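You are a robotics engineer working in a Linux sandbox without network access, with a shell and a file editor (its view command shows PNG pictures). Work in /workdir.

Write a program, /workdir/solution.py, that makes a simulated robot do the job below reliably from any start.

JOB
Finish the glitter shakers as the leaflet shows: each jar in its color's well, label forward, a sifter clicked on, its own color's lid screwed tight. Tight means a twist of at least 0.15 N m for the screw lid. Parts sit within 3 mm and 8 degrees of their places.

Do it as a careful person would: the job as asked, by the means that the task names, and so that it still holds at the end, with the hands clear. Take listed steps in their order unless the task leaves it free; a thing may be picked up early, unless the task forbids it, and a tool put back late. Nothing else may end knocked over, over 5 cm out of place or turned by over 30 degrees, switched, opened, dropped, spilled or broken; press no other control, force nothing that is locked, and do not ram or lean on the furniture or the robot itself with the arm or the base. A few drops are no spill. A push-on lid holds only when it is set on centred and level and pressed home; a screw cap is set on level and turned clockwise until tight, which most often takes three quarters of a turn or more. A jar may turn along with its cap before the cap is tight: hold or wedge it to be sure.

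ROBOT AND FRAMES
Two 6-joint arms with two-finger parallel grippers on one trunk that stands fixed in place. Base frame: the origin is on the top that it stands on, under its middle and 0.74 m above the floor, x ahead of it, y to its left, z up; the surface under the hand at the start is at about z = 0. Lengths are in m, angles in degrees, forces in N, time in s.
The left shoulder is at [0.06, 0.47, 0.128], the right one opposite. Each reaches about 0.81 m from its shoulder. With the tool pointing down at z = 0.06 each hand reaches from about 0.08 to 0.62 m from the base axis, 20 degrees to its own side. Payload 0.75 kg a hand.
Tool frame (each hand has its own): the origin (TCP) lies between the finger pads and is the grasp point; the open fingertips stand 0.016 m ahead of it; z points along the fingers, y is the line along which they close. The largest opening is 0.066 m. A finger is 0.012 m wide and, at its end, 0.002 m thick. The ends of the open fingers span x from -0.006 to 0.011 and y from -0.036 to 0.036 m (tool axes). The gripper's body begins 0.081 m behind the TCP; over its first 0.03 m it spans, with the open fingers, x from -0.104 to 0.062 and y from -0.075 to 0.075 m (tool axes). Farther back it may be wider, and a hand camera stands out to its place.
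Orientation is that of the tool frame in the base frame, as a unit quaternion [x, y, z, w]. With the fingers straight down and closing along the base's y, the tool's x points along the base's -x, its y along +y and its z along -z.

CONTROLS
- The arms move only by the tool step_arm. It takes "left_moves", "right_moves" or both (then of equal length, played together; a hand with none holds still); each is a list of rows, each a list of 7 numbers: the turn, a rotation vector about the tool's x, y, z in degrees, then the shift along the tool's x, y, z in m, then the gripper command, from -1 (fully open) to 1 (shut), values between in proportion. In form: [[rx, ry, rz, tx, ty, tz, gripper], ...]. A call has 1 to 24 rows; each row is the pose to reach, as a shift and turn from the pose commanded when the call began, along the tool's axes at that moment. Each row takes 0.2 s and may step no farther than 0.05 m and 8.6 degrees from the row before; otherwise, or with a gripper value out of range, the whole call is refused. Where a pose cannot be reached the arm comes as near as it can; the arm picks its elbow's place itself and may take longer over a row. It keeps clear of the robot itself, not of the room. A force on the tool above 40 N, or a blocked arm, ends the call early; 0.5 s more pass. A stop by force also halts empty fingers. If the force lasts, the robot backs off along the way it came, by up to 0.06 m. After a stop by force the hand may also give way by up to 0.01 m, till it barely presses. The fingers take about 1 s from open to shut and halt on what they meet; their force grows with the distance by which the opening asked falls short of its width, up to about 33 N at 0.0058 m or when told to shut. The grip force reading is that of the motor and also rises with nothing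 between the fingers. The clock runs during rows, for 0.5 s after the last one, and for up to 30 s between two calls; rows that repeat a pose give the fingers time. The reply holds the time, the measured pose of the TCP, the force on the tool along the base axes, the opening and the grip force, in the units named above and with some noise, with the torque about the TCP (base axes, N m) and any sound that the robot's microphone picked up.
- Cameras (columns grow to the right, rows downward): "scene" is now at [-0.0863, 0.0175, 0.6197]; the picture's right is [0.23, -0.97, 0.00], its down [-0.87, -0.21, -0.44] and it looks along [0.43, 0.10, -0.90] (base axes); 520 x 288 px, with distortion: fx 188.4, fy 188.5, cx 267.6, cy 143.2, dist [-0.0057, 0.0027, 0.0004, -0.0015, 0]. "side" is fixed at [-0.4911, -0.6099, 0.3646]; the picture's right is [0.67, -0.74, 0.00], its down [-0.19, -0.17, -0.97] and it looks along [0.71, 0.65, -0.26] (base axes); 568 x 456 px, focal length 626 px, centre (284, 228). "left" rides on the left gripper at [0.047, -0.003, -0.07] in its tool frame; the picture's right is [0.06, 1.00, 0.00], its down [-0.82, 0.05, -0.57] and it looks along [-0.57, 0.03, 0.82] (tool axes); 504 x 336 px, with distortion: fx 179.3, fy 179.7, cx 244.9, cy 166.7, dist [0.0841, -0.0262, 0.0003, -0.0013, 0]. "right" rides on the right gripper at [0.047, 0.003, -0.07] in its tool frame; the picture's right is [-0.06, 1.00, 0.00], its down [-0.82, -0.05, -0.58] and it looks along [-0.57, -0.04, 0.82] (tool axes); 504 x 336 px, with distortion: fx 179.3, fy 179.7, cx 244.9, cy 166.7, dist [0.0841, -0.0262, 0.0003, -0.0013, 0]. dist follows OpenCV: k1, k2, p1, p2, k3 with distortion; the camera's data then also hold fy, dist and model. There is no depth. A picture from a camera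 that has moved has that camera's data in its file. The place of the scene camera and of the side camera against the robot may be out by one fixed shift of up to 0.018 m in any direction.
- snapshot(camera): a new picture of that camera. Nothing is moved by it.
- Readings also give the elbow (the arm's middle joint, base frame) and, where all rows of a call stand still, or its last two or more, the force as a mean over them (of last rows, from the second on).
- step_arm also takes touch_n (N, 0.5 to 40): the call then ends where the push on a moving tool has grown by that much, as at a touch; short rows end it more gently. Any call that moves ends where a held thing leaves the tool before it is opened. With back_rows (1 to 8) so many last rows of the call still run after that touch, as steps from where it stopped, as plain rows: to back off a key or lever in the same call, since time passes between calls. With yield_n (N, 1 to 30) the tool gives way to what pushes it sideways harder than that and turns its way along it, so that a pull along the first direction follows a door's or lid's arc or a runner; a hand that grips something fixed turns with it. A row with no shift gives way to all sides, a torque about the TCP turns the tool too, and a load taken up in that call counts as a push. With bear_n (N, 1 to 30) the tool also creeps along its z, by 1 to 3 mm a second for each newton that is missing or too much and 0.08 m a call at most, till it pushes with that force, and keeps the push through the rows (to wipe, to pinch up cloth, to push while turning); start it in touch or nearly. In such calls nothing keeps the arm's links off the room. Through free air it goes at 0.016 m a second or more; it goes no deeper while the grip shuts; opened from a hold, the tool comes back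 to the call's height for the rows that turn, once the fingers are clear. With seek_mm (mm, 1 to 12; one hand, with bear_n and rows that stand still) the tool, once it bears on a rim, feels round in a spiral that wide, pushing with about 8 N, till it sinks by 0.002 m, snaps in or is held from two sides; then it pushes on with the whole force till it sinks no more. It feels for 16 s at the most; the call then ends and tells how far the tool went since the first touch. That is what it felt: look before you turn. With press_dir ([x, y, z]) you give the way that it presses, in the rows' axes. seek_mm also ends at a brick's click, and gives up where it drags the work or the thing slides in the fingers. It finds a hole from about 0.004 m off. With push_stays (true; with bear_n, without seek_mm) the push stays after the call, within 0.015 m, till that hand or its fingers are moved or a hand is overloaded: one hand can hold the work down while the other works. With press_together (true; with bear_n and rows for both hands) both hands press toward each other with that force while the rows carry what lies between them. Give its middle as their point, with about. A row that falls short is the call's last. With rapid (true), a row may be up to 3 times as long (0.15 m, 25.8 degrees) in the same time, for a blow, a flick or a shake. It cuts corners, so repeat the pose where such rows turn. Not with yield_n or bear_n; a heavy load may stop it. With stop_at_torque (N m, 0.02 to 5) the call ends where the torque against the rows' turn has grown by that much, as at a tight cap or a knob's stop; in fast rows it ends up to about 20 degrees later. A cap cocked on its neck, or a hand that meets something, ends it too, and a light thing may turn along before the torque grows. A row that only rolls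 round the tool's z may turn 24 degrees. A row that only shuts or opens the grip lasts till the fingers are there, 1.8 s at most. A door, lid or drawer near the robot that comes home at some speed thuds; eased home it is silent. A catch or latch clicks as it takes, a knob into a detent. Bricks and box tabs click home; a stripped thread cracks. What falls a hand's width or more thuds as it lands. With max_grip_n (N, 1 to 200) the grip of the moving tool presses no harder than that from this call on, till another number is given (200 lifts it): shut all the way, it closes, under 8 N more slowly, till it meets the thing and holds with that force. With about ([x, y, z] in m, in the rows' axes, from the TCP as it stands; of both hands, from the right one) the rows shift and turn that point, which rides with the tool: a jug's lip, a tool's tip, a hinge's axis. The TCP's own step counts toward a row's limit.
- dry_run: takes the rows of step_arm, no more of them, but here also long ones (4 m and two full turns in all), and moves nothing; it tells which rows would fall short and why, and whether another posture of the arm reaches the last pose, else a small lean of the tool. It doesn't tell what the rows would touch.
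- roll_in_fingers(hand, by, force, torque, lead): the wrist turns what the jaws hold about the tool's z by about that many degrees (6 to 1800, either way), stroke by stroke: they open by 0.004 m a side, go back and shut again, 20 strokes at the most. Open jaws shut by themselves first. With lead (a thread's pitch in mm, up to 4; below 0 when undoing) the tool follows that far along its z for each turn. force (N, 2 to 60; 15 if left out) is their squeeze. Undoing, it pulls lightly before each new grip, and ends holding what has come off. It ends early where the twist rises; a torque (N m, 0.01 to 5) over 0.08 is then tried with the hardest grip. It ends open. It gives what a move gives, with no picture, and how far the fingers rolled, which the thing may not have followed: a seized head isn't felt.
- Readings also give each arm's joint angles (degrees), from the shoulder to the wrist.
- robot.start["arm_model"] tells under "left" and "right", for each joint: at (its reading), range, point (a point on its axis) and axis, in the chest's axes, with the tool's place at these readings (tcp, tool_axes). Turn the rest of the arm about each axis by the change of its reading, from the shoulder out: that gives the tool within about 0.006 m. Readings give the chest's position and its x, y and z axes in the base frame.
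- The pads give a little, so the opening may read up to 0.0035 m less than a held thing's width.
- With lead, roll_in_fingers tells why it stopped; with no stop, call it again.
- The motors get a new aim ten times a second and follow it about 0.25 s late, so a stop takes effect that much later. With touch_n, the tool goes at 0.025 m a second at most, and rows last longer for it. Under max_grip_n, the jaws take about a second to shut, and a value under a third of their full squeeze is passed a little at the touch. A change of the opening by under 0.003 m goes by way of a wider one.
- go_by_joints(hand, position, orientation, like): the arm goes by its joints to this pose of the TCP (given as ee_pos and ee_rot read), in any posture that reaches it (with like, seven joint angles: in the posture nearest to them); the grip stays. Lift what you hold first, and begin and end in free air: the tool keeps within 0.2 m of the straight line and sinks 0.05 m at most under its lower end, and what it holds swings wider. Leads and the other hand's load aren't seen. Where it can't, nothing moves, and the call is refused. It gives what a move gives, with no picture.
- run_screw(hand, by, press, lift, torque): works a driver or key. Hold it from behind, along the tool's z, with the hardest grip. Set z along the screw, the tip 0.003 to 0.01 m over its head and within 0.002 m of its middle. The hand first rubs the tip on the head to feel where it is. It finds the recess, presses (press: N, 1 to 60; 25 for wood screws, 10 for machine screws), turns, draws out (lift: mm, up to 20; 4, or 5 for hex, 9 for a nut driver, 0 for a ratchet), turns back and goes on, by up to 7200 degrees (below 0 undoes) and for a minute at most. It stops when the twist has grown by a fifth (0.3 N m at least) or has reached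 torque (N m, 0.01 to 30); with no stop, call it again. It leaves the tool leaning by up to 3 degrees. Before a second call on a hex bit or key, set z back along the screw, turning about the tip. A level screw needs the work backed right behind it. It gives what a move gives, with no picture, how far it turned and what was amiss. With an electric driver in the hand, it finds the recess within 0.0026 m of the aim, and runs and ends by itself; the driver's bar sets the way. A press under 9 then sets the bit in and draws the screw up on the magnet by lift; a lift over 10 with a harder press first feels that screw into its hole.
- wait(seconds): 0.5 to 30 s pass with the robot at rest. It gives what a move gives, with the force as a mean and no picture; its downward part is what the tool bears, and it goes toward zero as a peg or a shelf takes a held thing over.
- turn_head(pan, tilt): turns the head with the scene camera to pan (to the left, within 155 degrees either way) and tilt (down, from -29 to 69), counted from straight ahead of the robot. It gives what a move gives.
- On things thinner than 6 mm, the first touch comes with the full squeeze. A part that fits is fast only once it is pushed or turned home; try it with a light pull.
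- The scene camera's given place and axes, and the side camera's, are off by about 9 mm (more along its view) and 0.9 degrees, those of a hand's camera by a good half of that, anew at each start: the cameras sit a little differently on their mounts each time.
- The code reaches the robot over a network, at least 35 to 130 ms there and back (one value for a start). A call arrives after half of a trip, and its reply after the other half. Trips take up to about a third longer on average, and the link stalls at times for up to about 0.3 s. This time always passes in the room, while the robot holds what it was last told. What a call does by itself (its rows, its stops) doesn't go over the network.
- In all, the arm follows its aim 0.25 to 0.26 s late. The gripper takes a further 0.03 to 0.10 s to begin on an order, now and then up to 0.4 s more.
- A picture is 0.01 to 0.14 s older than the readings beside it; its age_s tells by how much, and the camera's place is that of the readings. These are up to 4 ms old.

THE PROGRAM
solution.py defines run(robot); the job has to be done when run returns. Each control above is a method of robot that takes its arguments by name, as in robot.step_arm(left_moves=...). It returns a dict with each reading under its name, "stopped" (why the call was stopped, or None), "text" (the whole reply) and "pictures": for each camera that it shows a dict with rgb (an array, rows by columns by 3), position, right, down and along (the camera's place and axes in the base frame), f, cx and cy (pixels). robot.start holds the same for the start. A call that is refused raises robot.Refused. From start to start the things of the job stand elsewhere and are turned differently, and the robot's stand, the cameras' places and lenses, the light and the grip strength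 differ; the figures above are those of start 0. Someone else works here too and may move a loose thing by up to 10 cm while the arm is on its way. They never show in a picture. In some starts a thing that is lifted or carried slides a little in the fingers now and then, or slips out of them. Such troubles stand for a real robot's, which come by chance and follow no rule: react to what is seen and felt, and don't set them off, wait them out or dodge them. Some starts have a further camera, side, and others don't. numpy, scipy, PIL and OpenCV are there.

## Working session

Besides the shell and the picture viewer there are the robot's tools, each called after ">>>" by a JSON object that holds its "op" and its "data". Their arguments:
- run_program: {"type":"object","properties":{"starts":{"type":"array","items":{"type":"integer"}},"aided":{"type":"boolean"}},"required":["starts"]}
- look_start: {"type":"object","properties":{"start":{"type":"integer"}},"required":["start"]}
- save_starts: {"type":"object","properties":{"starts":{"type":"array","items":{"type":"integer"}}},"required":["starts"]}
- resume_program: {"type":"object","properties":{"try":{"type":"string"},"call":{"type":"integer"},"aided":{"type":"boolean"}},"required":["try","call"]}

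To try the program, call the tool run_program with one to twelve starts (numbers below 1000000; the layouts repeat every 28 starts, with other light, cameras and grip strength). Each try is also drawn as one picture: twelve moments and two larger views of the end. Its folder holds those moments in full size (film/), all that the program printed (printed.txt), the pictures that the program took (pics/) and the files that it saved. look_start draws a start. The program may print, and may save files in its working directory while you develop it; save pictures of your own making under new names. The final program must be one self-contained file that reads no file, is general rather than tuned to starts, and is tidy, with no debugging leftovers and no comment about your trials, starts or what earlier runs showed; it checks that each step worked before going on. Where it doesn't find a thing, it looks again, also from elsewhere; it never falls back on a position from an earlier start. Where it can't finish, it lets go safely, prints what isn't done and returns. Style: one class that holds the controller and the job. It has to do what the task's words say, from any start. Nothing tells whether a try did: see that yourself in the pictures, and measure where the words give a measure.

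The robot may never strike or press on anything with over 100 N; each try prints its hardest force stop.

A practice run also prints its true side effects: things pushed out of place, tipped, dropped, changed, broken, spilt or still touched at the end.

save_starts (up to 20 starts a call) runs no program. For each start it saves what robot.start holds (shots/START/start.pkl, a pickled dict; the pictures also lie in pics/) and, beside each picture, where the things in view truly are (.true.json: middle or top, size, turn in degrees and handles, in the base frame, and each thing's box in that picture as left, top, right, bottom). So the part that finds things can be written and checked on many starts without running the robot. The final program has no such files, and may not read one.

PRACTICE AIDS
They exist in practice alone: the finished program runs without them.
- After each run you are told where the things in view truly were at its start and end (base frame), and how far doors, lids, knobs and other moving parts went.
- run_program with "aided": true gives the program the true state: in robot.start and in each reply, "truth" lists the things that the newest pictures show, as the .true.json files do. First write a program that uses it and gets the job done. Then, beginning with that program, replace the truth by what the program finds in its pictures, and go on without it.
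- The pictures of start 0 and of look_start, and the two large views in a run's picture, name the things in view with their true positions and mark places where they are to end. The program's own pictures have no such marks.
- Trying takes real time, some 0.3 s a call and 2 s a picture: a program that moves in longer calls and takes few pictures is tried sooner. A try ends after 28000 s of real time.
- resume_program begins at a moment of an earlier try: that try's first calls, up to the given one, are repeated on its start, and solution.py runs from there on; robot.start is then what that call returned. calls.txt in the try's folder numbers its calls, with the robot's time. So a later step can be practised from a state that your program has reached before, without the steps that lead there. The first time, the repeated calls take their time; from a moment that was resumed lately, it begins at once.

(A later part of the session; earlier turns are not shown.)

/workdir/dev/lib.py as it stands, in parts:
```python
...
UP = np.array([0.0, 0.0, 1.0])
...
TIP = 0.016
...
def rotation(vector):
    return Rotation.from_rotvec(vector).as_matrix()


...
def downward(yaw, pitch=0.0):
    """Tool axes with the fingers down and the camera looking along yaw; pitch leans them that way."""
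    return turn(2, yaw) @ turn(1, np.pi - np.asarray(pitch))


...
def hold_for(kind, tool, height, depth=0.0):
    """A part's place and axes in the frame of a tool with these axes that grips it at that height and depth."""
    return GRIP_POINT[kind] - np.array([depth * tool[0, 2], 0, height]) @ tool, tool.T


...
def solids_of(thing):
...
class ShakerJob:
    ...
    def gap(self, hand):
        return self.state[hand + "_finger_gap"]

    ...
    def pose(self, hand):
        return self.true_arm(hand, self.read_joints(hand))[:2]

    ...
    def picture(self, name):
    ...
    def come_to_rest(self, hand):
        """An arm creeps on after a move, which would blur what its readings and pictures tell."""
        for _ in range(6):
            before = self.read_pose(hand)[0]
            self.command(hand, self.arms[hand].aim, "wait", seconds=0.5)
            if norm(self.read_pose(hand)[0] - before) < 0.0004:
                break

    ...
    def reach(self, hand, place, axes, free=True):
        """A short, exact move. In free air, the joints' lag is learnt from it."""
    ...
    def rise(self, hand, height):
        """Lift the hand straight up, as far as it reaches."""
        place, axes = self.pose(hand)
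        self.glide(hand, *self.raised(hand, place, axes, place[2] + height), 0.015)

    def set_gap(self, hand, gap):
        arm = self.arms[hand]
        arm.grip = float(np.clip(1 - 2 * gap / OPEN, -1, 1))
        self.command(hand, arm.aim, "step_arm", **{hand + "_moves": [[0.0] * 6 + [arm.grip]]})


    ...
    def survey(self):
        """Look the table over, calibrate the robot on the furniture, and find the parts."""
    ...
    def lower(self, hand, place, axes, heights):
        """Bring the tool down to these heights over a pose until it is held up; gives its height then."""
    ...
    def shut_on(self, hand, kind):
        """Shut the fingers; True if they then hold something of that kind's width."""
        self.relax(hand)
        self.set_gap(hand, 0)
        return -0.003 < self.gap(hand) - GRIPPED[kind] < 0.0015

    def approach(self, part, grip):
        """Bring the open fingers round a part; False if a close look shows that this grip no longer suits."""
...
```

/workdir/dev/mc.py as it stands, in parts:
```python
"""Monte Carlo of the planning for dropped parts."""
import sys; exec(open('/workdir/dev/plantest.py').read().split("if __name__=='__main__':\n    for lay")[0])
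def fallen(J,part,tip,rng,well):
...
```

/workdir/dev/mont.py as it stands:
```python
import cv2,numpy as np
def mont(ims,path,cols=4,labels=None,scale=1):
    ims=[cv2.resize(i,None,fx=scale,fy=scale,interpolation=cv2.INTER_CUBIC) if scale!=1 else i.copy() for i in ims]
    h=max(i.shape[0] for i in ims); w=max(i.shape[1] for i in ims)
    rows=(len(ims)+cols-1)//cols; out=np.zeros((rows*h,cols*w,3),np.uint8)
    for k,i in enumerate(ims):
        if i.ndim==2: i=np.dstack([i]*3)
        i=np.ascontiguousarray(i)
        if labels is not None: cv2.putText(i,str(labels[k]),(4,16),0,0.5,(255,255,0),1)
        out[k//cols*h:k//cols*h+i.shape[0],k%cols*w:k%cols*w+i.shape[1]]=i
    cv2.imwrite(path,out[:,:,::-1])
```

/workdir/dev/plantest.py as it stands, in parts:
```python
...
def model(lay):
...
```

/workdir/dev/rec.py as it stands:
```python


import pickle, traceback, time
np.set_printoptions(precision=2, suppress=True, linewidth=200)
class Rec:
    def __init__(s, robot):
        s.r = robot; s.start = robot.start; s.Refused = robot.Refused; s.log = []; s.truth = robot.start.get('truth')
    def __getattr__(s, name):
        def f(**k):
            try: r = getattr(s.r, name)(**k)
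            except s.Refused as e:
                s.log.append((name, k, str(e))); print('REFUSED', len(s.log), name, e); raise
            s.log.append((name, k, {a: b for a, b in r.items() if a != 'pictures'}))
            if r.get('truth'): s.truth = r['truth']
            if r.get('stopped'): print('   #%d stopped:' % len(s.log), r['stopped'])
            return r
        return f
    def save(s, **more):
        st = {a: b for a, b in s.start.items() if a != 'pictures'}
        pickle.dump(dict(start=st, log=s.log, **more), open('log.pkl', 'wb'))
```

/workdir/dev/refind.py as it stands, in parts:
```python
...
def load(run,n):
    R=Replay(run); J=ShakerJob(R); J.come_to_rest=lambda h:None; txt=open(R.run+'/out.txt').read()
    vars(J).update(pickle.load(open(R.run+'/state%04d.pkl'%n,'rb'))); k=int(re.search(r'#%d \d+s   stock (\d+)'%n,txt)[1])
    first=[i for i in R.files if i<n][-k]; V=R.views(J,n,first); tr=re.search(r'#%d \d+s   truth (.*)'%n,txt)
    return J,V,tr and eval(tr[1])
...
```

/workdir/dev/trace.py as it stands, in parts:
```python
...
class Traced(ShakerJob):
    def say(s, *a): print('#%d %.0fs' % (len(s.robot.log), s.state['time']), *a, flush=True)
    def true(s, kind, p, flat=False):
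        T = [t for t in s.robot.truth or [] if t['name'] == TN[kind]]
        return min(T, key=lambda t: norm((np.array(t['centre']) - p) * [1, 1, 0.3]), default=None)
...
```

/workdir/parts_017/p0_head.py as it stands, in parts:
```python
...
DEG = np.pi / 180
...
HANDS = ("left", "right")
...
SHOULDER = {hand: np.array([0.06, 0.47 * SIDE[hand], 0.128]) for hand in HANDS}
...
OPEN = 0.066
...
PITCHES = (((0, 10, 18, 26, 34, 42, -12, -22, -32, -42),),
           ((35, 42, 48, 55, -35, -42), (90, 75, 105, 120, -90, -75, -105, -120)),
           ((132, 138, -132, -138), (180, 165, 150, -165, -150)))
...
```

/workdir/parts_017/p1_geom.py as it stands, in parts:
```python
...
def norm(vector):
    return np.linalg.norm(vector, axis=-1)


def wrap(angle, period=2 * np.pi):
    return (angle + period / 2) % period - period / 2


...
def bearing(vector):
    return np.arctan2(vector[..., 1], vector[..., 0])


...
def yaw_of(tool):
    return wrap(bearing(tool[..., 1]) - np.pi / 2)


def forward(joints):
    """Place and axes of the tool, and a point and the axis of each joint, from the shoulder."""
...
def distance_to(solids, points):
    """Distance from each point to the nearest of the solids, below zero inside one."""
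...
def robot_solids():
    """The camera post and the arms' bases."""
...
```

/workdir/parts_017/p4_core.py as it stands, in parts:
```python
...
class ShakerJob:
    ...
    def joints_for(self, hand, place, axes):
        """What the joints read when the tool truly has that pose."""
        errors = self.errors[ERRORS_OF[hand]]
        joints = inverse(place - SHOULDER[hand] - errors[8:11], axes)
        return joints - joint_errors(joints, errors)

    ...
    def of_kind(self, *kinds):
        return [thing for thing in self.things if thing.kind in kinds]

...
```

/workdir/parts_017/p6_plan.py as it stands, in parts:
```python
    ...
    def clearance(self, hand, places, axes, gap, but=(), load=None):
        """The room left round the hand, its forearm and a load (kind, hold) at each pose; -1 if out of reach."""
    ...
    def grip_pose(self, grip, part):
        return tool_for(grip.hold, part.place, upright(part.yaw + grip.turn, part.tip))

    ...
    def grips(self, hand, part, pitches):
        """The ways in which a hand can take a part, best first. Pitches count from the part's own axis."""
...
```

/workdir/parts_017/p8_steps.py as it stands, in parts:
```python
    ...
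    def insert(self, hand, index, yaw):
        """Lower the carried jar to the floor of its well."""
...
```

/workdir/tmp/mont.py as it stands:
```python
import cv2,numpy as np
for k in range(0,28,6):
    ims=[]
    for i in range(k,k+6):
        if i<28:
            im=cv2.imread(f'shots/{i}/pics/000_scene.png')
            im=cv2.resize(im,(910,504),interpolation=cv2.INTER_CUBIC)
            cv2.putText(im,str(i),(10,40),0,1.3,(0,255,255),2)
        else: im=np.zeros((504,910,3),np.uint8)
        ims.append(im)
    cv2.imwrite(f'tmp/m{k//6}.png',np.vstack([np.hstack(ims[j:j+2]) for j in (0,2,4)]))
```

```bash
cd /workdir && grep -n "snapshot" runs/017_start212/calls.txt | awk '{print $1,$2}' | sed -n 60,140p | tr '\n' ';'; python3 - <<'E'
import json,glob
for f in sorted(glob.glob('runs/017_start212/pics/*.json'), key=lambda f:int(f.split('/')[-1].split('_')[0])):
    d=json.load(open(f)); p=d['position']
    if p[2]<0.15 and abs(p[0])<0.1 and abs(p[1])<0.16: print(f.split('/')[-1], [round(x,3) for x in p], [round(x,2) for x in d['along']], [round(x,2) for x in d['right']])
E
```

```text
527:527 661.6;532:532 670.4;557:557 697.1;569:569 717.4;573:573 722.5;576:576 726.7;580:580 731.8;584:584 739.8;602:602 771.0;611:611 781.6;614:614 785.7;617:617 789.8;621:621 795.1;626:626 807.5;632:632 822.0;646:646 839.3;658:658 852.9;673:673 874.1;685:685 886.8;706:706 907.5;735:735 937.5;754:754 971.3;758:758 978.5;767:767 1003.0;792:792 1041.8;796:796 1049.1;805:805 1072.7;821:821 1103.2;825:825 1110.5;834:834 1134.8;849:849 1164.7;853:853 1172.0;862:862 1195.3;894:894 1241.9;898:898 1249.2;907:907 1274.0;934:934 1315.2;938:938 1322.5;949:949 1348.3;972:972 1386.0;976:976 1393.4;986:986 1418.5;1008:1008 1454.5;1012:1012 1461.8;1021:1021 1486.5;1063:1063 1542.4;1067:1067 1549.7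;1075:1075 1573.4;1103:1103 1615.6;1107:1107 1622.8;1116:1116 1647.7;1138:1138 1684.6;1142:1142 1691.8;1151:1151 1716.7;1185:1185 1765.7;1189:1189 1773.1;1198:1198 1797.8;1223:1223 1837.1;1227:1227 1844.3;1236:1236 1869.0;1262:1262 1909.4;1266:1266 1916.6;1275:1275 1941.9;1294:1294 1976.4;1298:1298 1983.6;1306:1306 2008.5;1326:1326 2043.7;1330:1330 2050.9;1339:1339 2076.2;1358:1358 2110.5;1362:1362 2117.7;1371:1371 2143.5;1388:1388 2176.1;1392:1392 2183.3;1401:1401 2209.6;1424:1424 2248.0;1428:1428 2255.4;1437:1437 2280.7;1457:1457 2315.9;1461:1461 2323.3;1469:1469 2347.3;360_left.json [0.023, -0.028, 0.125] [-0.1, -0.53, -0.84] [0.99, -0.15, -0.03]
366_left.json [0.022, -0.028, 0.125] [-0.07, -0.53, -0.84] [1.0, -0.09, -0.03]
710_left.json [0.097, 0.077, 0.076] [0.45, 0.89, -0.09] [-0.89, 0.45, -0.02]
789_left.json [-0.013, -0.039, 0.122] [0.36, -0.39, -0.85] [0.75, 0.66, 0.02]
823_left.json [0.029, -0.029, 0.128] [-0.19, -0.5, -0.84] [0.95, -0.31, -0.03]
867_left.json [-0.013, -0.039, 0.116] [0.38, -0.38, -0.85] [0.74, 0.67, 0.03]
899_left.json [0.03, -0.03, 0.123] [-0.19, -0.5, -0.84] [0.95, -0.3, -0.04]
929_left.json [-0.013, -0.039, 0.123] [0.37, -0.38, -0.85] [0.73, 0.68, 0.02]
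976_left.json [0.028, -0.03, 0.123] [-0.17, -0.51, -0.84] [0.96, -0.28, -0.03]
1023_left.json [-0.014, -0.039, 0.122] [0.39, -0.37, -0.85] [0.72, 0.69, 0.03]
1063_left.json [0.028, -0.029, 0.13] [-0.17, -0.51, -0.84] [0.96, -0.28, -0.03]
1102_left.json [0.027, -0.027, 0.132] [-0.18, -0.5, -0.85] [0.96, -0.28, -0.04]
1162_left.json [0.026, -0.03, 0.124] [-0.15, -0.52, -0.84] [0.97, -0.24, -0.03]
1205_left.json [0.025, -0.027, 0.122] [-0.15, -0.52, -0.84] [0.97, -0.24, -0.03]
1241_left.json [0.024, -0.028, 0.127] [-0.15, -0.52, -0.84] [0.97, -0.24, -0.03]
1290_left.json [0.027, -0.03, 0.123] [-0.15, -0.52, -0.84] [0.97, -0.23, -0.03]
1330_left.json [0.024, -0.03, 0.126] [-0.15, -0.52, -0.84] [0.97, -0.23, -0.03]
1372_left.json [0.025, -0.029, 0.122] [-0.15, -0.52, -0.84] [0.97, -0.24, -0.03]
1405_left.json [0.027, -0.029, 0.124] [-0.16, -0.51, -0.84] [0.97, -0.24, -0.03]
1440_left.json [0.027, -0.028, 0.122] [-0.15, -0.52, -0.84] [0.97, -0.24, -0.03]
1474_left.json [0.025, -0.03, 0.126] [-0.15, -0.52, -0.84] [0.97, -0.24, -0.03]
1505_left.json [0.025, -0.031, 0.122] [-0.15, -0.52, -0.84] [0.97, -0.24, -0.03]
1543_left.json [0.025, -0.028, 0.124] [-0.15, -0.52, -0.84] [0.97, -0.24, -0.03]
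1576_left.json [0.025, -0.033, 0.125] [-0.15, -0.52, -0.84] [0.97, -0.24, -0.03]
1612_left.json [0.025, -0.028, 0.126] [-0.15, -0.52, -0.84] [0.97, -0.24, -0.03]
1645_left.json [0.025, -0.031, 0.122] [-0.15, -0.52, -0.84] [0.97, -0.24, -0.03]
1682_left.json [0.024, -0.029, 0.127] [-0.15, -0.52, -0.84] [0.97, -0.24, -0.03]
```

```bash
cd /workdir && cat dev/plantest.py && cat dev/base.py | head -50 && python3 dev/pics.py 2>&1 | head -3; cat dev/pics.py; ls runs/017_start212/film
```

```text
"""Plan the whole job on the true layouts, without a robot."""
import sys,time; sys.path.insert(0,'/workdir/dev')
exec(open('/workdir/dev/offsurvey.py').read().split("if __name__")[0])
def truth(lay):
    T={}
    for f in glob.glob(f'/workdir/shots/{lay}/pics/*.true.json'):
        for t in json.load(open(f))['things']: T[(t['name'],tuple(t['centre']))]=t
    return list(T.values())
class Dummy:
    def __init__(s,lay): s.start=pickle.load(open(f'/workdir/shots/{lay}/start.pkl','rb'))
def model(lay):
    import os; J=ShakerJob(Dummy(lay)); J.errors[:34]=np.random.default_rng(lay+100*int(os.environ.get('SEED',0))).normal(size=34)*np.r_[ARM_DOUBT,ARM_DOUBT]*.8; n={'jar':0,'lid':0}
    for t in truth(lay):
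        k=NAMES.get(t['name'])
        if not k: continue
        th=J.add_thing(k,[*t['centre'][:2],t['foot_top_z'][0]],t['yaw']*DEG,half=np.array(t['size'][:2])/2)
        if k=='caddy': J.caddy=th
        if k in n: th.colour=COLOURS[(n[k]+lay)%4]; n[k]+=1; th.label[0]=1

    if not J.of_kind('leaflet'): print('no leaflet',lay); J.add_thing('leaflet',[.62,0,0],-90*DEG)
    lf=J.of_kind('leaflet')[0]; w=min((.64,.69,.74),key=lambda w:abs(w-lf.place[0]-.125)); J.heaps=[solid([w+.096,0,.4],np.eye(3),[.108,1,.4])]
    P={h:station(h,*PARKED,.25) for h in HANDS}; J.pose=lambda h:P[h]; G={h:OPEN for h in HANDS}; J.gap=lambda h:G[h]; J.log=[]
    def drive(h,p,a): P[h]=(p[-1],a[-1])
    J.drive=drive
    fw=J.find_way
    def find_way(h,a,b):
        r=fw(h,a,b)
        if r[1]>0: J.log.append('[lack %.0f room %.0f]'%(r[1]*1e3,r[2]*1e3))
        return r
    J.find_way=find_way
    def take(part,g):
        h=g.hand; G[h]=g.gap; p,a=J.grip_pose(g,part); J.travel(h,p+UP*HOVER[part.kind],a); P[h]=(p+UP*.015,a); G[h]=GRIPPED[part.kind]
        room=J.grip_room(h,part,p,a,g.gap); pitch=np.arccos(-a[2,2].clip(-1,1))/DEG
        J.log.append(h[0]+part.kind[0].upper()+('^' if g.height!=GRIP_HEIGHTS[part.kind][0] else '')+('(p%.0f)'%pitch if pitch>1 else '')+('(r%.1f)'%(room*1e3) if room<.003 else ''))
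        arm=J.arms[h]; arm.load=part; arm.hold=g.hold; part.label=np.roll(part.label,-round(g.turn/(np.pi/2)))
    def put(h,place,yaw,tip,seat,up):
        arm=J.arms[h]; part=arm.load; p,a=tool_for(arm.hold,place,upright(yaw,tip))
        J.travel(h,*((p+UP*up,a) if seat is None else J.raised(h,p+a@PEEK[part.kind],a,0))); seat is None or J.travel(h,p+UP*(.045 if part.kind=="jar" else .03),a); arm.load=None; part.seat=seat; part.home=seat is not None; J.set_place(part,place,yaw,tip); G[h]=WIDTH[part.kind]+.009
        P[h]=(p,a)
        if part.kind=='lid' and seat is not None:
            J.read_joints=lambda h:J.joints_for(h,*P[h]); r=np.diff(J.wrist_range(h,part))[0]/DEG
            if r<320: J.log.append('{%.0f}'%r)
        P[h]=J.raised(h,p,a,p[2]+HOVER[part.kind])
    J.take=take; J.stand=lambda h,s:(put(h,s.place,s.yaw,s.tip,None,.025),J.log.append('>'))
    J.insert=lambda h,i,y:put(h,J.seat_of('jar',i),y,0,i,.043); J.click_on=lambda h,i,y:put(h,J.seat_of('sifter',i),y,0,i,0); J.set_on=lambda h,i,y:put(h,J.seat_of('lid',i),y,0,i,0)
    J.screw=lambda *a:None; J.survey=lambda:None; J.search=lambda:J.log.append('SEARCH'); J.recover=lambda t:None
    return J
if __name__=='__main__':
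    for lay in map(int,sys.argv[1:]):
        t0=time.process_time(); J=model(lay); J.work(); J.use(None)
        print(lay,len(J.things),'%.0fs'%(time.process_time()-t0),sum(t.home for t in J.things),' '.join(J.log),flush=True)
import pickle
class B:
    def __init__(s,robot):
        s.r=robot; s.last=robot.start; s.arm={h:Arm(robot.start,h) for h in('left','right')}
        s.cmd={h:s.pose(h) for h in s.arm}; s.grip={h:-1. for h in s.arm}; s.log=[]; s.truth=robot.start.get('truth')
    def pose(s,h): return np.array(s.last[h+'_ee_pos']),Ro.from_quat(s.last[h+'_ee_rot']).as_matrix()
    def q(s,h): return np.radians(np.array(s.last[h+'_joint angles'])[J])
    def call(s,name,**k):
        r=getattr(s.r,name)(**k)
        if 'time' in r: s.last=r
        if r.get('stopped'): print('STOP',name,r['stopped'])
        return r
    def jump(s,h,p,R):
        q=s.arm[h].ik(np.array(p),R,s.q(h))
        s.call('go_by_joints',hand=h,position=list(map(float,p)),orientation=Ro.from_matrix(R).as_quat().tolist())
        s.cmd[h]=(np.array(p,float),R)
    def rows(s,h,p,R,step=0.04,grip=None,hold=0):
        p0,R0=s.cmd[h]; d=R0.T@(np.array(p)-p0); w=Ro.from_matrix(R0.T@R).as_rotvec(degrees=True)
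        n=int(max(1,np.ceil(np.linalg.norm(d)/step),np.ceil(np.linalg.norm(w)/8.4)))
        if grip is not None: s.grip[h]=grip
        return [[*(w*min(1,k/n)),*(d*min(1,k/n)),s.grip[h]] for k in range(1,n+1+hold)]
    def line(s,h,p,R=None,step=0.04,grip=None,hold=0,**k):
        if R is None: R=s.cmd[h][1]
        r=s.call('step_arm',**{h+'_moves':[[float(x) for x in row] for row in s.rows(h,p,R,step,grip,hold)]},**k)
        s.cmd[h]=(np.array(p,float),R) if not r['stopped'] else s.pose(h)
        return r
    def snap(s,cam,tag=''):
        r=s.call('snapshot',camera=cam)
        pic=r['pictures'][cam]
        s.log.append(dict(cam=cam,tag=tag,pic=pic,truth=r.get('truth'),read={k:v for k,v in s.last.items() if k not in('pictures','truth')},cmd=dict(s.cmd)))
        return pic
    def save(s):
        pickle.dump(dict(start=s.r.start,log=s.log),open('data.pkl','wb'))
Traceback (most recent call last):
  File "/workdir/dev/pics.py", line 14, in <module>
    mont(ims,'/workdir/tmp/a.png',3,labels=lab)
import sys,pickle,glob
sys.path.insert(0,'/workdir/dev')
from mont import *
from PIL import Image
def picmap(run):
    L=pickle.load(open(f'/workdir/runs/{run}/log.pkl','rb'))['log']
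    fs=[f for f in sorted(glob.glob(f'/workdir/runs/{run}/pics/*.png'),key=lambda f:int(f.split('/')[-1].split('_')[0])) if '/000_' not in f]
    return dict(zip([n for n,l in enumerate(L,1) if l[0]=='snapshot'],fs))
if __name__=='__main__':
    ims=[];lab=[]
    for a in sys.argv[1:]:
        if '_' in a: run=a; M=picmap(run); continue
        n=max([k for k in M if k<=int(a)] or [min(M)]); ims.append(np.array(Image.open(M[n]).convert('RGB'))); lab.append('%s #%d'%(run,n))
    mont(ims,'/workdir/tmp/a.png',3,labels=lab)
00_0s.png
01_77s.png
02_131s.png
03_280s.png
04_531s.png
05_820s.png
06_1017s.png
07_1396s.png
08_1904s.png
09_2476s.png
10_2745s.png
11_3071s.png
```

```bash
cd /workdir && cat dev/exp6.py | head -60; grep -n "dry_run" dev/*.py | cut -c1-200 | head; for r in runs/01[0-6]*/log.pkl; do :; done; python3 - <<'E'
import pickle,glob,collections,re
C=collections.Counter()
for f in glob.glob('/workdir/runs/01[346]*/log.pkl'):
    L=pickle.load(open(f,'rb'))['log']
    for n,(name,k,r) in enumerate(L):
        if isinstance(r,str): C['REF '+re.sub(r'[-\d.]+','#',r)[:200]]+=1; continue
        for l in r.get('text','').splitlines():
            if not re.match(r'(time|left_|right_|chest|head)',l): C[re.sub(r'[-\d.]+','#',l)[:220]]+=1
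for k,v in C.most_common(30): print(v,k)
E
```

```text
def run(robot):
    """Map the robot's own collision model with dry runs."""
    import re, pickle
    J = ShakerJob(robot); out = []
    for hand in HANDS: J.glide(hand, *station(hand, *PARKED, 0.25))
    hand = 'right'
    def probe(place, axes):
        here, frame = J.read_pose(hand)
        P, A = route((here, frame), (place * [1, 1, 0] + UP * 0.2, axes), SHOULDER[hand], 0.3)
        k = np.unique(np.linspace(len(P) // 6, len(P) - 1, 6).astype(int)); P, A = np.vstack([P[k], place]), np.vstack([A[k], axes[None]])
        rows = np.c_[rotation_vector(frame.T @ A) / DEG, (P - here) @ frame, -np.ones(len(P))]
        try: t = robot.dry_run(right_moves=rows.tolist())['text']
        except robot.Refused as e: t = 'REF ' + str(e)
        out.append((place, axes, len(P), t))
    J.glide(hand, *station(hand, 30, 0.25, 0, 0.25))
    for inward in (20, 70):
        for r in (0.11, 0.13, 0.15, 0.17, 0.19, 0.21):
            for wrist in range(-150, 151, 30):
                for pitch in ((0, 18, -18) if inward == 20 else (0,)):
                    p, a = station(hand, inward, r, wrist, 0.016); probe(p, a @ turn(1, -pitch * DEG))
    for x, y in product((-0.04, 0, 0.04, 0.08, 0.12, 0.16), (-0.16, -0.12, -0.08, -0.04, 0, 0.04)):
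        if np.hypot(x, y) > 0.07:
            for wrist in (-135, -90, -45, 0, 45, 90, 135):
                p = np.array([x, y, 0.016]); probe(p, downward(bearing(p - SHOULDER[hand]) + wrist * DEG))
    pickle.dump(out, open('dry.pkl', 'wb')); print(len(out), out[0][3], out[200][3])
dev/exp6.py:13:        try: t = robot.dry_run(right_moves=rows.tolist())['text']
6753 left joints allow a turn about the tool's z of: [#, #]
4955 right joints allow a turn about the tool's z of: [#, #]
4818 taken
564 stops so far: #
120 heard: snap
105 stopped in row # (left hand): the torque grew by the amount asked; the commanded pose is now the measured one
67 REF it found no way there; nothing moved
67 stopped in row # (right hand): the torque grew by the amount asked; the commanded pose is now the measured one
59 stops so far: #, the hardest at # N
49 right hand out of reach, approached as far as the arm can: row # (row #: the arm would meet the robot's body; short by # m and # degrees)
15 heard: thud
8 stopped in row # (left hand): the held thing left the tool; the commanded pose is now the measured one
6 left hand out of reach, approached as far as the arm can: row # (row #: the arm would meet the robot's body; short by # m and # degrees)
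6 stopped in row # (right hand): the arm was blocked (hand on something outside); the commanded pose is now the measured one
3 stopped in row # (right hand): the force on the tool passed its limit at # N (the readings are from after the stop); the commanded pose is now the measured one
1 stopped in row # (right hand): the held thing left the tool; the commanded pose is now the measured one
1 stopped (right hand): the held thing left the tool; the commanded pose is now the measured one
1 stopped (right hand): the arm was blocked (hand on the robot's body); the commanded pose is now the measured one
```

View /workdir/runs/017_start212/film/06_1017s.png

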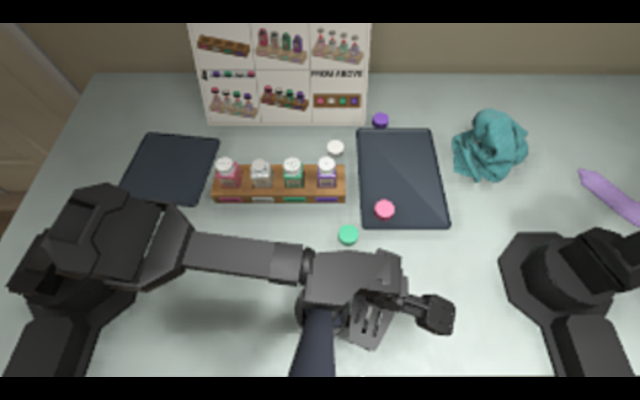

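```bash
cd /workdir && ls runs/*/dry.pkl && cat > tmp/dry.py <<'E'
import sys; sys.path.insert(0,'/workdir/dev')
exec(open('/workdir/dev/plantest.py').read().split("if __name__")[0])
import re
D=pickle.load(open(glob.glob('/workdir/runs/*/dry.pkl')[0],'rb'))
J=model(16); J.things=[]; J.heaps=[]; J.errors[:]=0
for p,a,n,t in D:
    if p[1]>-0.2:
        room=J.clearance('right',p,a,OPEN); bad='short' in t and 'body' in t
        if bad or -1<room<0.012: print(np.round(p,2),'wrist %.0f'%(wrap(yaw_of(a)-bearing(p-SHOULDER['right']))/DEG),'room %.0f'%(room*1e3), n, re.sub(r'\s+',' ',t)[:150] if bad else 'ok')
E
OMP_NUM_THREADS=1 python3 tmp/dry.py | cut -c1-190 | head -90
```

```text
runs/012_start98/dry.pklTraceback (most recent call last):
  File "/workdir/tmp/dry.py", line 2, in <module>
    exec(open('/workdir/dev/plantest.py').read().split("if __name__")[0])
    ~~~~^^^^^^^^^^^^^^^^^^^^^^^^^^^^^^^^^^^^^^^^^^^^^^^^^^^^^^^^^^^^^^^^^
  File "<string>", line 3
    exec(open('/workdir/dev/offsurvey.py').read().split("
                                                        ^
SyntaxError: unterminated string literal (detected at line 3)
```

```bash
cd /workdir && sed -i 's/\.split("if __name__")\[0\])$/.rsplit("if __name__",1)[0])/' tmp/dry.py && OMP_NUM_THREADS=1 python3 tmp/dry.py | cut -c1-190 | head -90
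```

```text
[-0.04 -0.12  0.02] wrist -135 room 11 7 ok
[-0.04 -0.12  0.02] wrist -45 room -5 6 right hand would fall short: row 6 (row 6: the arm would meet the robot's body; short by 0.017 m and 0.0 degrees; no clear posture reaches the last po
[-0.04 -0.12  0.02] wrist 0 room -3 7 right hand would fall short: row 6, 7 (row 6: the arm would meet the robot's body; short by 0.019 m and 3.0 degrees; another posture of the arm reache
[-0.04 -0.12  0.02] wrist 45 room 11 7 ok
[-0.04 -0.08  0.02] wrist -135 room -21 7 right hand would fall short: row 7 (row 7: the arm would meet the robot's body; short by 0.161 m and 0.0 degrees; no clear posture reaches the last 
[-0.04 -0.08  0.02] wrist -90 room -17 4 right hand would fall short: row 3, 4 (row 3: the arm would meet the robot's body; short by 0.021 m and 1.0 degrees; no clear posture reaches the las
[-0.04 -0.08  0.02] wrist -45 room -35 6 right hand would fall short: row 6 (row 6: the arm would meet the robot's body; short by 0.101 m and 0.0 degrees; no clear posture reaches the last p
[-0.04 -0.08  0.02] wrist 0 room -21 7 right hand would fall short: row 6, 7 (row 6: the arm would meet the robot's body; short by 0.034 m and 5.0 degrees; no clear posture reaches the last
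[-0.04 -0.08  0.02] wrist 45 room -21 7 right hand would fall short: row 6, 7 (row 6: the arm would meet the robot's body; short by 0.067 m and 15.0 degrees; no clear posture reaches the las
[-0.04 -0.08  0.02] wrist 90 room -17 7 right hand would fall short: row 6, 7 (row 6: the arm would meet the robot's body; short by 0.024 m and 7.0 degrees; no clear posture reaches the last
[-0.04 -0.08  0.02] wrist 135 room -2 7 ok
[ 0.   -0.12  0.02] wrist -90 room 4 4 ok
[ 0.   -0.12  0.02] wrist 0 room -11 7 right hand would fall short: row 7 (row 7: the arm would meet the robot's body; short by 0.119 m and 0.0 degrees; no clear posture reaches the last po
[ 0.   -0.12  0.02] wrist 90 room 5 7 ok
[ 0.   -0.08  0.02] wrist -135 room -17 7 right hand would fall short: row 7 (row 7: the arm would meet the robot's body; short by 0.048 m and 0.0 degrees; no clear posture reaches the last 
[ 0.   -0.08  0.02] wrist -90 room -26 5 right hand would fall short: row 5 (row 5: the arm would meet the robot's body; short by 0.139 m and 0.0 degrees; no clear posture reaches the last p
[ 0.   -0.08  0.02] wrist -45 room -9 5 right hand would fall short: row 5 (row 5: the arm would meet the robot's body; short by 0.02 m and 0.0 degrees; no clear posture reaches the last pos
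[ 0.   -0.08  0.02] wrist 0 room -46 7 right hand would fall short: row 7 (row 7: the arm would meet the robot's body; short by 0.158 m and 0.0 degrees; no clear posture reaches the last po
[ 0.   -0.08  0.02] wrist 45 room -17 7 right hand would fall short: row 6, 7 (row 6: the arm would meet the robot's body; short by 0.032 m and 7.0 degrees; no clear posture reaches the last
[ 0.   -0.08  0.02] wrist 90 room -26 7 right hand would fall short: row 7 (row 7: the arm would meet the robot's body; short by 0.142 m and 0.0 degrees; no clear posture reaches the last po
[ 0.   -0.08  0.02] wrist 135 room -9 7 ok
[ 0.04 -0.12  0.02] wrist 0 room 7 7 ok
[ 0.04 -0.12  0.02] wrist 45 room 7 7 ok
[ 0.04 -0.12  0.02] wrist 90 room 11 7 ok
[ 0.04 -0.08  0.02] wrist -135 room 9 7 ok
[ 0.04 -0.08  0.02] wrist -90 room -17 5 right hand would fall short: row 5 (row 5: the arm would meet the robot's body; short by 0.042 m and 0.0 degrees; no clear posture reaches the last p
[ 0.04 -0.08  0.02] wrist -45 room -17 4 right hand would fall short: row 4 (row 4: the arm would meet the robot's body; short by 0.045 m and 0.0 degrees; no clear posture reaches the last p
[ 0.04 -0.08  0.02] wrist 0 room -5 7 ok
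[ 0.04 -0.08  0.02] wrist 45 room -32 7 right hand would fall short: row 7 (row 7: the arm would meet the robot's body; short by 0.174 m and 0.0 degrees; no clear posture reaches the last po
[ 0.04 -0.08  0.02] wrist 90 room -17 7 right hand would fall short: row 7 (row 7: the arm would meet the robot's body; short by 0.043 m and 0.0 degrees; no clear posture reaches the last po
[ 0.04 -0.08  0.02] wrist 135 room -17 7 ok
[ 0.08 -0.08  0.02] wrist -45 room -3 3 ok
[ 0.08 -0.08  0.02] wrist 0 room 12 7 ok
[ 0.08 -0.08  0.02] wrist 45 room -7 7 right hand would fall short: row 7 (row 7: the arm would meet the robot's body; short by 0.05 m and 0.0 degrees; no clear posture reaches the last pos
[ 0.08 -0.08  0.02] wrist 135 room -3 7 ok
[ 0.08 -0.04  0.02] wrist -45 room -17 3 right hand would fall short: row 3 (row 3: the arm would meet the robot's body; short by 0.045 m and 0.0 degrees; no clear posture reaches the last p
[ 0.08 -0.04  0.02] wrist -0 room -17 7 right hand would fall short: row 7 (row 7: the arm would meet the robot's body; short by 0.045 m and 0.0 degrees; no clear posture reaches the last po
[ 0.08 -0.04  0.02] wrist 45 room -11 7 right hand would fall short: row 7 (row 7: the arm would meet the robot's body; short by 0.038 m and 0.0 degrees; no clear posture reaches the last po
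[ 0.08 -0.04  0.02] wrist 90 room -18 7 right hand would fall short: row 7 (row 7: the arm would meet the robot's body; short by 0.085 m and 0.0 degrees; no clear posture reaches the last po
[ 0.08 -0.04  0.02] wrist 135 room -17 7 ok
[0.08 0.   0.02] wrist -135 room -14 7 right hand would fall short: row 7 (row 7: the arm would meet the robot's body; short by 0.046 m and 0.0 degrees; no clear posture reaches the last po
[0.08 0.   0.02] wrist -90 room 1 6 right hand would fall short: row 6 (row 6: the arm would meet the robot's body; short by 0.006 m and 0.0 degrees; no clear posture reaches the last po
[0.08 0.   0.02] wrist -45 room -9 3 right hand would fall short: row 3 (row 3: the arm would meet the robot's body; short by 0.047 m and 0.0 degrees; no clear posture reaches the last po
[0.08 0.   0.02] wrist -0 room -26 7 right hand would fall short: row 7 (row 7: the arm would meet the robot's body; short by 0.057 m and 0.0 degrees; no clear posture reaches the last po
[0.08 0.   0.02] wrist 45 room -17 7 right hand would fall short: row 7 (row 7: the arm would meet the robot's body; short by 0.042 m and 0.0 degrees; no clear posture reaches the last po
[0.08 0.   0.02] wrist 90 room -34 7 right hand would fall short: row 7 (row 7: the arm would meet the robot's body; short by 0.136 m and 0.0 degrees; no clear posture reaches the last po
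[0.08 0.   0.02] wrist 135 room -12 7 ok
[0.08 0.04 0.02] wrist -135 room -17 7 right hand would fall short: row 7 (row 7: the arm would meet the robot's body; short by 0.045 m and 0.0 degrees; no clear posture reaches the last po
[0.08 0.04 0.02] wrist -90 room 10 6 ok
[0.08 0.04 0.02] wrist -0 room -17 7 right hand would fall short: row 7 (row 7: the arm would meet the robot's body; short by 0.043 m and 0.0 degrees; no clear posture reaches the last po
[0.08 0.04 0.02] wrist 45 room -17 7 right hand would fall short: row 7 (row 7: the arm would meet the robot's body; short by 0.049 m and 0.0 degrees; no clear posture reaches the last po
[0.08 0.04 0.02] wrist 90 room -12 7 right hand would fall short: row 7 (row 7: the arm would meet the robot's body; short by 0.071 m and 0.0 degrees; no clear posture reaches the last po
[0.08 0.04 0.02] wrist 135 room -18 7 ok
[ 0.12 -0.04  0.02] wrist 0 room 10 7 ok
[ 0.12 -0.04  0.02] wrist 90 room 9 7 ok
[0.12 0.   0.02] wrist -0 room 4 7 ok
[0.12 0.   0.02] wrist 90 room 3 7 right hand would fall short: row 7 (row 7: the arm would meet the robot's body; short by 0.01 m and 0.0 degrees; no clear posture reaches the last pos
```

```bash
cd /workdir && sed -n '1190,1225p' runs/017_start212/calls.txt | tr '\n' ';'; cat > tmp/g.py <<'E'
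import sys; sys.path.insert(0,'/workdir/dev')
exec(open('/workdir/dev/plantest.py').read().rsplit("if __name__",1)[0])
import os
for seed in range(4):
    os.environ['SEED']=str(seed); J=model(16)
    part=min(J.of_kind('sifter'),key=lambda t:norm(t.place)); 
    for h in HANDS:
        for pitches in ([0],PITCHES[0][0]):
            for g in J.grips(h,part,pitches)[:2]:
                p,a=J.grip_pose(g,part); q=J.joints_for(h,p,a); pts=forward(q)[2]+SHOULDER[h]
                fore=pts[4]+np.linspace(0,.6,13)[:,None]*(pts[2]-pts[4])
                print(seed,h,len(pitches),'room %.1f merit %.4f'%(g.room*1e3,g.merit),'yaw %.0f pitch %.0f'%(yaw_of(a)/DEG,np.arccos(-a[2,2].clip(-1,1))/DEG),'wrist',pts[4].round(3),'fore-post',(distance_to(robot_solids()[1:2],fore)*1e3).round(0)[:8])
E
OMP_NUM_THREADS=1 python3 tmp/g.py
```

```text
1190 1776.0 s step_arm;1191 1781.4 s step_arm;1192 1783.0 s step_arm;1193 1788.9 s step_arm;1194 1794.3 s step_arm;1195 1795.7 s step_arm;1196 1796.7 s wait;1197 1797.8 s wait;1198 1797.8 s snapshot;1199 1799.3 s go_by_joints;1200 1800.3 s wait;1201 1801.4 s wait;1202 1802.2 s go_by_joints;1203 1803.2 s wait;1204 1804.0 s go_by_joints;1205 1805.0 s wait;1206 1805.8 s go_by_joints;1207 1806.8 s wait;1208 1807.6 s go_by_joints;1209 1808.7 s wait;1210 1809.5 s step_arm;1211 1810.6 s wait;1212 1812.1 s wait;1213 1812.9 s go_by_joints;1214 1813.7 s step_arm;1215 1815.0 s step_arm;1216 1816.0 s step_arm;1217 1821.5 s step_arm;1218 1826.8 s step_arm;1219 1827.6 s step_arm;1220 1833.0 s step_arm;1221 1836.0 s step_arm;1222 1837.0 s wait;1223 1837.1 s snapshot;1224 1842.1 s step_arm;1225 1843.2 s wait;0 left 1 room 1.3 merit 0.0055 yaw -53 pitch 0 wrist [ 0.01 -0.08  0.22] fore-post [73. 62. 53. 46. 42. 41. 43. 48.]
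0 left 1 room 1.5 merit 0.0027 yaw -53 pitch 0 wrist [ 0.01 -0.08  0.22] fore-post [73. 62. 53. 46. 42. 41. 43. 48.]
0 left 10 room 11.9 merit 0.0110 yaw -53 pitch 12 wrist [ 0.04 -0.12  0.22] fore-post [115. 104.  93.  83.  74.  68.  63.  61.]
0 left 10 room 12.5 merit 0.0080 yaw -53 pitch 12 wrist [ 0.04 -0.12  0.22] fore-post [115. 104.  93.  83.  74.  68.  63.  61.]
0 right 1 room 1.7 merit 0.0064 yaw -113 pitch 0 wrist [ 0.   -0.08  0.22] fore-post [ 68.  80.  93. 105. 118. 130. 143. 155.]
0 right 1 room 1.3 merit 0.0060 yaw -53 pitch 0 wrist [ 0.01 -0.08  0.22] fore-post [ 69.  82.  94. 106. 119. 131. 144. 156.]
0 right 10 room 16.4 merit 0.0116 yaw -113 pitch 12 wrist [-0.01 -0.12  0.21] fore-post [100. 112. 124. 136. 148. 160. 172. 184.]
0 right 10 room 11.9 merit 0.0116 yaw -53 pitch 12 wrist [ 0.03 -0.12  0.21] fore-post [112. 123. 135. 146. 158. 170. 181. 193.]
1 left 1 room 1.2 merit -0.0016 yaw -53 pitch 0 wrist [ 0.01 -0.08  0.22] fore-post [73. 63. 54. 46. 41. 39. 41. 45.]
1 left 1 room 1.2 merit -0.0046 yaw -53 pitch 0 wrist [ 0.01 -0.08  0.22] fore-post [73. 63. 54. 46. 41. 39. 41. 45.]
1 left 10 room 11.9 merit 0.0110 yaw -53 pitch 12 wrist [ 0.04 -0.12  0.21] fore-post [115. 103.  92.  82.  73.  66.  61.  58.]
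1 left 10 room 12.5 merit 0.0080 yaw -53 pitch 12 wrist [ 0.04 -0.12  0.21] fore-post [115. 103.  92.  82.  73.  66.  61.  58.]
1 right 1 room 1.7 merit 0.0065 yaw -113 pitch 0 wrist [ 0.   -0.08  0.23] fore-post [ 69.  82.  94. 107. 119. 132. 145. 158.]
1 right 1 room 1.3 merit 0.0059 yaw -53 pitch 0 wrist [ 0.01 -0.08  0.23] fore-post [ 71.  83.  95. 108. 121. 133. 146. 158.]
1 right 10 room 16.4 merit 0.0116 yaw -113 pitch 12 wrist [-0.01 -0.12  0.22] fore-post [100. 112. 125. 137. 149. 162. 174. 186.]
1 right 10 room 11.9 merit 0.0115 yaw -53 pitch 12 wrist [ 0.03 -0.12  0.22] fore-post [113. 125. 136. 148. 160. 172. 183. 195.]
2 left 10 room 11.9 merit 0.0110 yaw -53 pitch 12 wrist [ 0.03 -0.12  0.23] fore-post [114. 102.  91.  81.  72.  64.  59.  56.]
2 left 10 room 12.5 merit 0.0080 yaw -53 pitch 12 wrist [ 0.03 -0.12  0.23] fore-post [114. 102.  91.  81.  72.  64.  59.  56.]
2 right 1 room 1.7 merit 0.0064 yaw -113 pitch 0 wrist [ 0.   -0.08  0.22] fore-post [ 63.  76.  88. 101. 113. 126. 139. 151.]
2 right 1 room 1.3 merit 0.0060 yaw -53 pitch 0 wrist [ 0.01 -0.07  0.22] fore-post [ 65.  77.  90. 102. 115. 127. 140. 152.]
2 right 10 room 16.4 merit 0.0116 yaw -113 pitch 12 wrist [-0.01 -0.12  0.22] fore-post [ 94. 106. 118. 131. 143. 155. 167. 180.]
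2 right 10 room 11.9 merit 0.0116 yaw -53 pitch 12 wrist [ 0.03 -0.11  0.22] fore-post [107. 119. 130. 142. 154. 165. 177. 189.]
3 left 1 room 1.7 merit 0.0060 yaw -113 pitch 0 wrist [ 0.02 -0.08  0.22] fore-post [75. 65. 56. 49. 45. 43. 45. 50.]
3 left 1 room 1.3 merit 0.0055 yaw -53 pitch 0 wrist [ 0.02 -0.08  0.22] fore-post [76. 67. 58. 52. 48. 47. 49. 53.]
3 left 10 room 11.9 merit 0.0110 yaw -53 pitch 12 wrist [ 0.05 -0.12  0.21] fore-post [120. 108.  98.  88.  80.  74.  69.  67.]
3 left 10 room 12.5 merit 0.0080 yaw -53 pitch 12 wrist [ 0.05 -0.12  0.21] fore-post [120. 108.  98.  88.  80.  74.  69.  67.]
3 right 1 room 1.7 merit 0.0064 yaw -113 pitch 0 wrist [ 0.01 -0.08  0.22] fore-post [ 71.  83.  96. 108. 121. 133. 145. 158.]
3 right 1 room 1.3 merit 0.0060 yaw -53 pitch 0 wrist [ 0.01 -0.08  0.22] fore-post [ 72.  85.  97. 109. 122. 134. 146. 159.]
3 right 10 room 16.4 merit 0.0116 yaw -113 pitch 12 wrist [-0.01 -0.12  0.21] fore-post [102. 114. 126. 138. 150. 162. 174. 187.]
3 right 10 room 11.9 merit 0.0116 yaw -53 pitch 12 wrist [ 0.04 -0.12  0.21] fore-post [115. 126. 138. 149. 161. 172. 184. 196.]
```

```bash
cd /workdir && python3 - <<'E'
import json,glob
T={}
for f in glob.glob('shots/20/pics/*.true.json'):
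    for t in json.load(open(f))['things']: T[(t['name'],tuple(t['centre']))]=t
for t in T.values():
    if 'sock' not in t['name'] and 'shirt' not in t['name']: print({k:v for k,v in t.items() if k not in('box',)})
E
ls runs | grep -E "start(20|48|76|104|132|160|188|216)$"; grep -n -B12 -A6 "stuck fast" runs/016_start216/out.txt | cut -c1-220 | head -60
```

```text
{'name': 'shaker caddy', 'centre': [0.191, 0.147, 0.019], 'size': [0.3, 0.084, 0.038], 'yaw': -178.0, 'tilt': 0, 'foot_top_z': [0.0, 0.038]}
{'name': 'glitter jar', 'centre': [0.308, 0.395, 0.048], 'size': [0.041, 0.041, 0.087], 'yaw': 162.0, 'tilt': 0, 'foot_top_z': [0.004, 0.091]}
{'name': 'glitter jar', 'centre': [0.413, 0.171, 0.044], 'size': [0.041, 0.041, 0.087], 'yaw': 70.0, 'tilt': 0, 'foot_top_z': [0.0, 0.087]}
{'name': 'glitter jar', 'centre': [0.42, 0.299, 0.048], 'size': [0.041, 0.041, 0.087], 'yaw': 88.0, 'tilt': 0, 'foot_top_z': [0.004, 0.091]}
{'name': 'glitter jar', 'centre': [0.406, 0.016, 0.044], 'size': [0.041, 0.041, 0.087], 'yaw': 83.0, 'tilt': 0, 'foot_top_z': [0.0, 0.087]}
{'name': 'sifter', 'centre': [0.468, 0.026, 0.005], 'size': [0.036, 0.036, 0.01], 'yaw': -72.0, 'tilt': 0, 'foot_top_z': [0.0, 0.01]}
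{'name': 'screw lid', 'centre': [0.222, -0.106, 0.011], 'size': [0.043, 0.043, 0.021], 'yaw': -145.0, 'tilt': 0, 'foot_top_z': [0.0, 0.021]}
{'name': 'sifter', 'centre': [0.465, -0.076, 0.005], 'size': [0.036, 0.036, 0.01], 'yaw': 18.0, 'tilt': 0, 'foot_top_z': [0.0, 0.01]}
{'name': 'screw lid', 'centre': [0.557, -0.237, 0.011], 'size': [0.043, 0.043, 0.021], 'yaw': 111.0, 'tilt': 0, 'foot_top_z': [0.0, 0.021]}
{'name': 'sifter', 'centre': [0.163, 0.049, 0.005], 'size': [0.036, 0.036, 0.01], 'yaw': -68.0, 'tilt': 0, 'foot_top_z': [0.0, 0.01]}
{'name': 'screw lid', 'centre': [0.276, -0.211, 0.015], 'size': [0.043, 0.043, 0.021], 'yaw': 5.0, 'tilt': 0, 'foot_top_z': [0.004, 0.025]}
{'name': 'sifter', 'centre': [0.222, -0.192, 0.01], 'size': [0.036, 0.036, 0.01], 'yaw': 0.0, 'tilt': 1, 'foot_top_z': [0.005, 0.015]}
{'name': 'screw lid', 'centre': [0.292, -0.048, 0.011], 'size': [0.043, 0.043, 0.021], 'yaw': 95.0, 'tilt': 0, 'foot_top_z': [0.0, 0.021]}
{'name': 'jar tray', 'centre': [0.36, 0.36, 0.005], 'size': [0.2, 0.2, 0.01], 'yaw': -97.0, 'tilt': 0, 'foot_top_z': [0.0, 0.01]}
{'name': 'lid tray', 'centre': [0.365, -0.235, 0.005], 'size': [0.2, 0.29, 0.01], 'yaw': -90.0, 'tilt': 0, 'foot_top_z': [0.0, 0.01]}
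{'name': 'shaker leaflet', 'centre': [0.627, 0.055, 0.133], 'size': [0.42, 0.193, 0.265], 'yaw': -90.0, 'tilt': 0, 'foot_top_z': [0.0, 0.265]}
009_start48
011_start104
015_start188
016_start216
168-#1269 1706s   lower [-3.] off [-0.13 -0.39 -1.75] Fz 1.3 
169-#1270 1707s   lower [-6.] off [-0.89  0.48 -4.56] Fz 1.1 
170-#1273 1710s   lower [-9.] off [-0.14 -0.35 -7.85] Fz 1.4 
171-#1275 1712s   lower [-12.] off [-1.04 -0.15 -9.05] Fz 8.0 
172-#1277 1714s   lower [-15.] off [-1.63 -0.29 -9.44] Fz 14.3 
173-#1280 1717s TAKE sif right for 0 gap 54 h 2.5 pitch 0 [ 219.44 -192.81    4.09]
174-#1288 1734s   locate sif True 0.95 [0.11 1.01 0.48] z 4.6
175-#1288 1734s   locate tra False None [0. 0. 0.] z -0.0
176-#1288 1734s   locate lidgr False 0.02 [0. 0. 0.] z 3.9
177-#1292 1739s   lower [12.25  1.  ] off [ 0.29 -0.34  1.51] Fz 1.0 
178-#1298 1745s   shut True 35.0 gf 21
179-#1304 1750s   lower [7. 0.] off [0.66 0.07 0.58] Fz 0.4 
180:Trying again, as a sifter is stuck fast on a tray's rim.
181:#1306 1752s TROUBLE a sifter is stuck fast on a tray's rim
182-#1325 1777s   locate cad True 0.91 [-0.67 -0.38 -0.04] z -0.0
183-#1325 1777s   locate tra True 0.99 [ 0.37 -0.77  0.01] z -0.0
184-#1325 1777s   forget lidgr
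185-#1325 1777s   stock 4 lidwh(556,-238) sif(220,-193) sif(463,-76) sif(467,26) lidpu(289,-49) lidpi(220,-107) lidgr(355,-262)
186-#1325 1777s   truth [('jar', [0.251, 0.227, 0.037], 127)]
187-#1325 1777s TAKE sif right for 0 gap 54 h 2.5 pitch 0 [462.73 -76.2   -0.11]
```

```bash
cd /workdir && cat dev/build.py && cat > dev/pry.py <<'E'

def main(J):
    J.survey()
    tray, part = min(product(J.of_kind('tray'), J.of_kind('sifter')), key=lambda p: distance_to(solids_of(p[0]), p[1].place))
    rim = min(solids_of(tray), key=lambda b: distance_to([b], part.place))
    along = rim[3:12].reshape(3, 3)[:, np.argmax(rim[12:14])]
    hand = 'right'
    def tell(tag):
        a = J.true('sifter', part.place); T = [t for t in J.robot.truth if t['name'] == 'lid tray']
        J.say(tag, 'sif', a and (a['centre'], a['tilt'], a['yaw'], a['foot_top_z']), 'tray', T and (T[0]['centre'], T[0]['tilt'], T[0]['yaw']), 'F', np.array(J.state[hand + '_wrist_force']), 'T', np.array(J.state[hand + '_torque']),
              'lean %.1f' % (np.arcsin(J.pose(hand)[1][2, 1]) / DEG), 'z %.1f' % (J.pose(hand)[0][2] * 1e3), 'gap %.1f' % (J.gap(hand) * 1e3))
    yaw = min((bearing(along) + np.pi / 2, bearing(along) - np.pi / 2), key=lambda y: abs(wrap(y - bearing(part.place - SHOULDER[hand]))))
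    grip = Record(hand=hand, hold=hold_for('sifter', downward(0), 0.007, 0.005), height=0.007, turn=yaw - part.yaw, gap=0.054)
    J.grip_room = lambda *a: 1
    J.approach(part, grip); tell('round')
    place, axes = J.grip_pose(grip, part)
    for d in (0.002, 0.004, 0.006):
        left = J.lower(hand, place, axes, [-d]); J.come_to_rest(hand); tell('down %.0f' % (d * 1e3))
        if J.pose(hand)[0][2] - place[2] > 0.002 - d: break
    J.shut_on(hand, 'sifter'); tell('shut'); J.picture(hand)
    place, axes = J.pose(hand)
    first = 1 if (tray.place - part.place) @ axes[:, 1] > 0 else -1
    for side in (first, -first):
        pivot = place + axes @ [0.004, side * 0.019, TIP]
        for angle in (3, 6, 9, 12, 15, 18, 9, 0):
            R = rotation(axes[:, 0] * angle * DEG * side)
            try: J.reach(hand, pivot + R @ (place - pivot) - UP * 0.005, R @ axes, free=False); J.come_to_rest(hand)
            except Trouble as t: J.say('T', t)
            tell('side %d angle %d' % (side, angle))
            if angle == 18: J.picture(hand)
    for h in (0, 0.005, 0.01, 0.02):
        J.reach(hand, place + UP * h, axes, free=False); J.come_to_rest(hand); tell('lift %.0f' % (h * 1e3))
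    J.picture(hand)
    J.reach(hand, place + UP * 0.004, axes, free=False); J.set_gap(hand, 0.05); J.rise(hand, 0.05); tell('end')
E
python3 dev/build.py dev/trace.py dev/pry.py && python3 - <<'E'
import numpy as np,sys
sys.path.insert(0,'/workdir/dev')
from lib import *
a=downward(0.3); side=1; R=rotation(a[:,0]*10*DEG*side); piv=a@[0,side*.019,TIP]; oth=a@[0,-side*.019,TIP]; print((piv+R@(oth-piv)-oth))
E
```

```text
import sys,glob
src=''.join(open(f).read() for f in sorted(glob.glob('/workdir/parts/p*.py')))
open('/workdir/dev/lib.py','w').write(src)
if len(sys.argv)>1:
    i=src.find('\ndef run(robot)')
    if i>0: src=src[:i]
    src+=open('/workdir/dev/rec.py').read()+''.join(open(f).read() for f in sys.argv[1:])
open('/workdir/solution.py','w').write(src)
compile(src,'solution.py','exec')
[-0.00017061  0.00055152  0.00659863]
```

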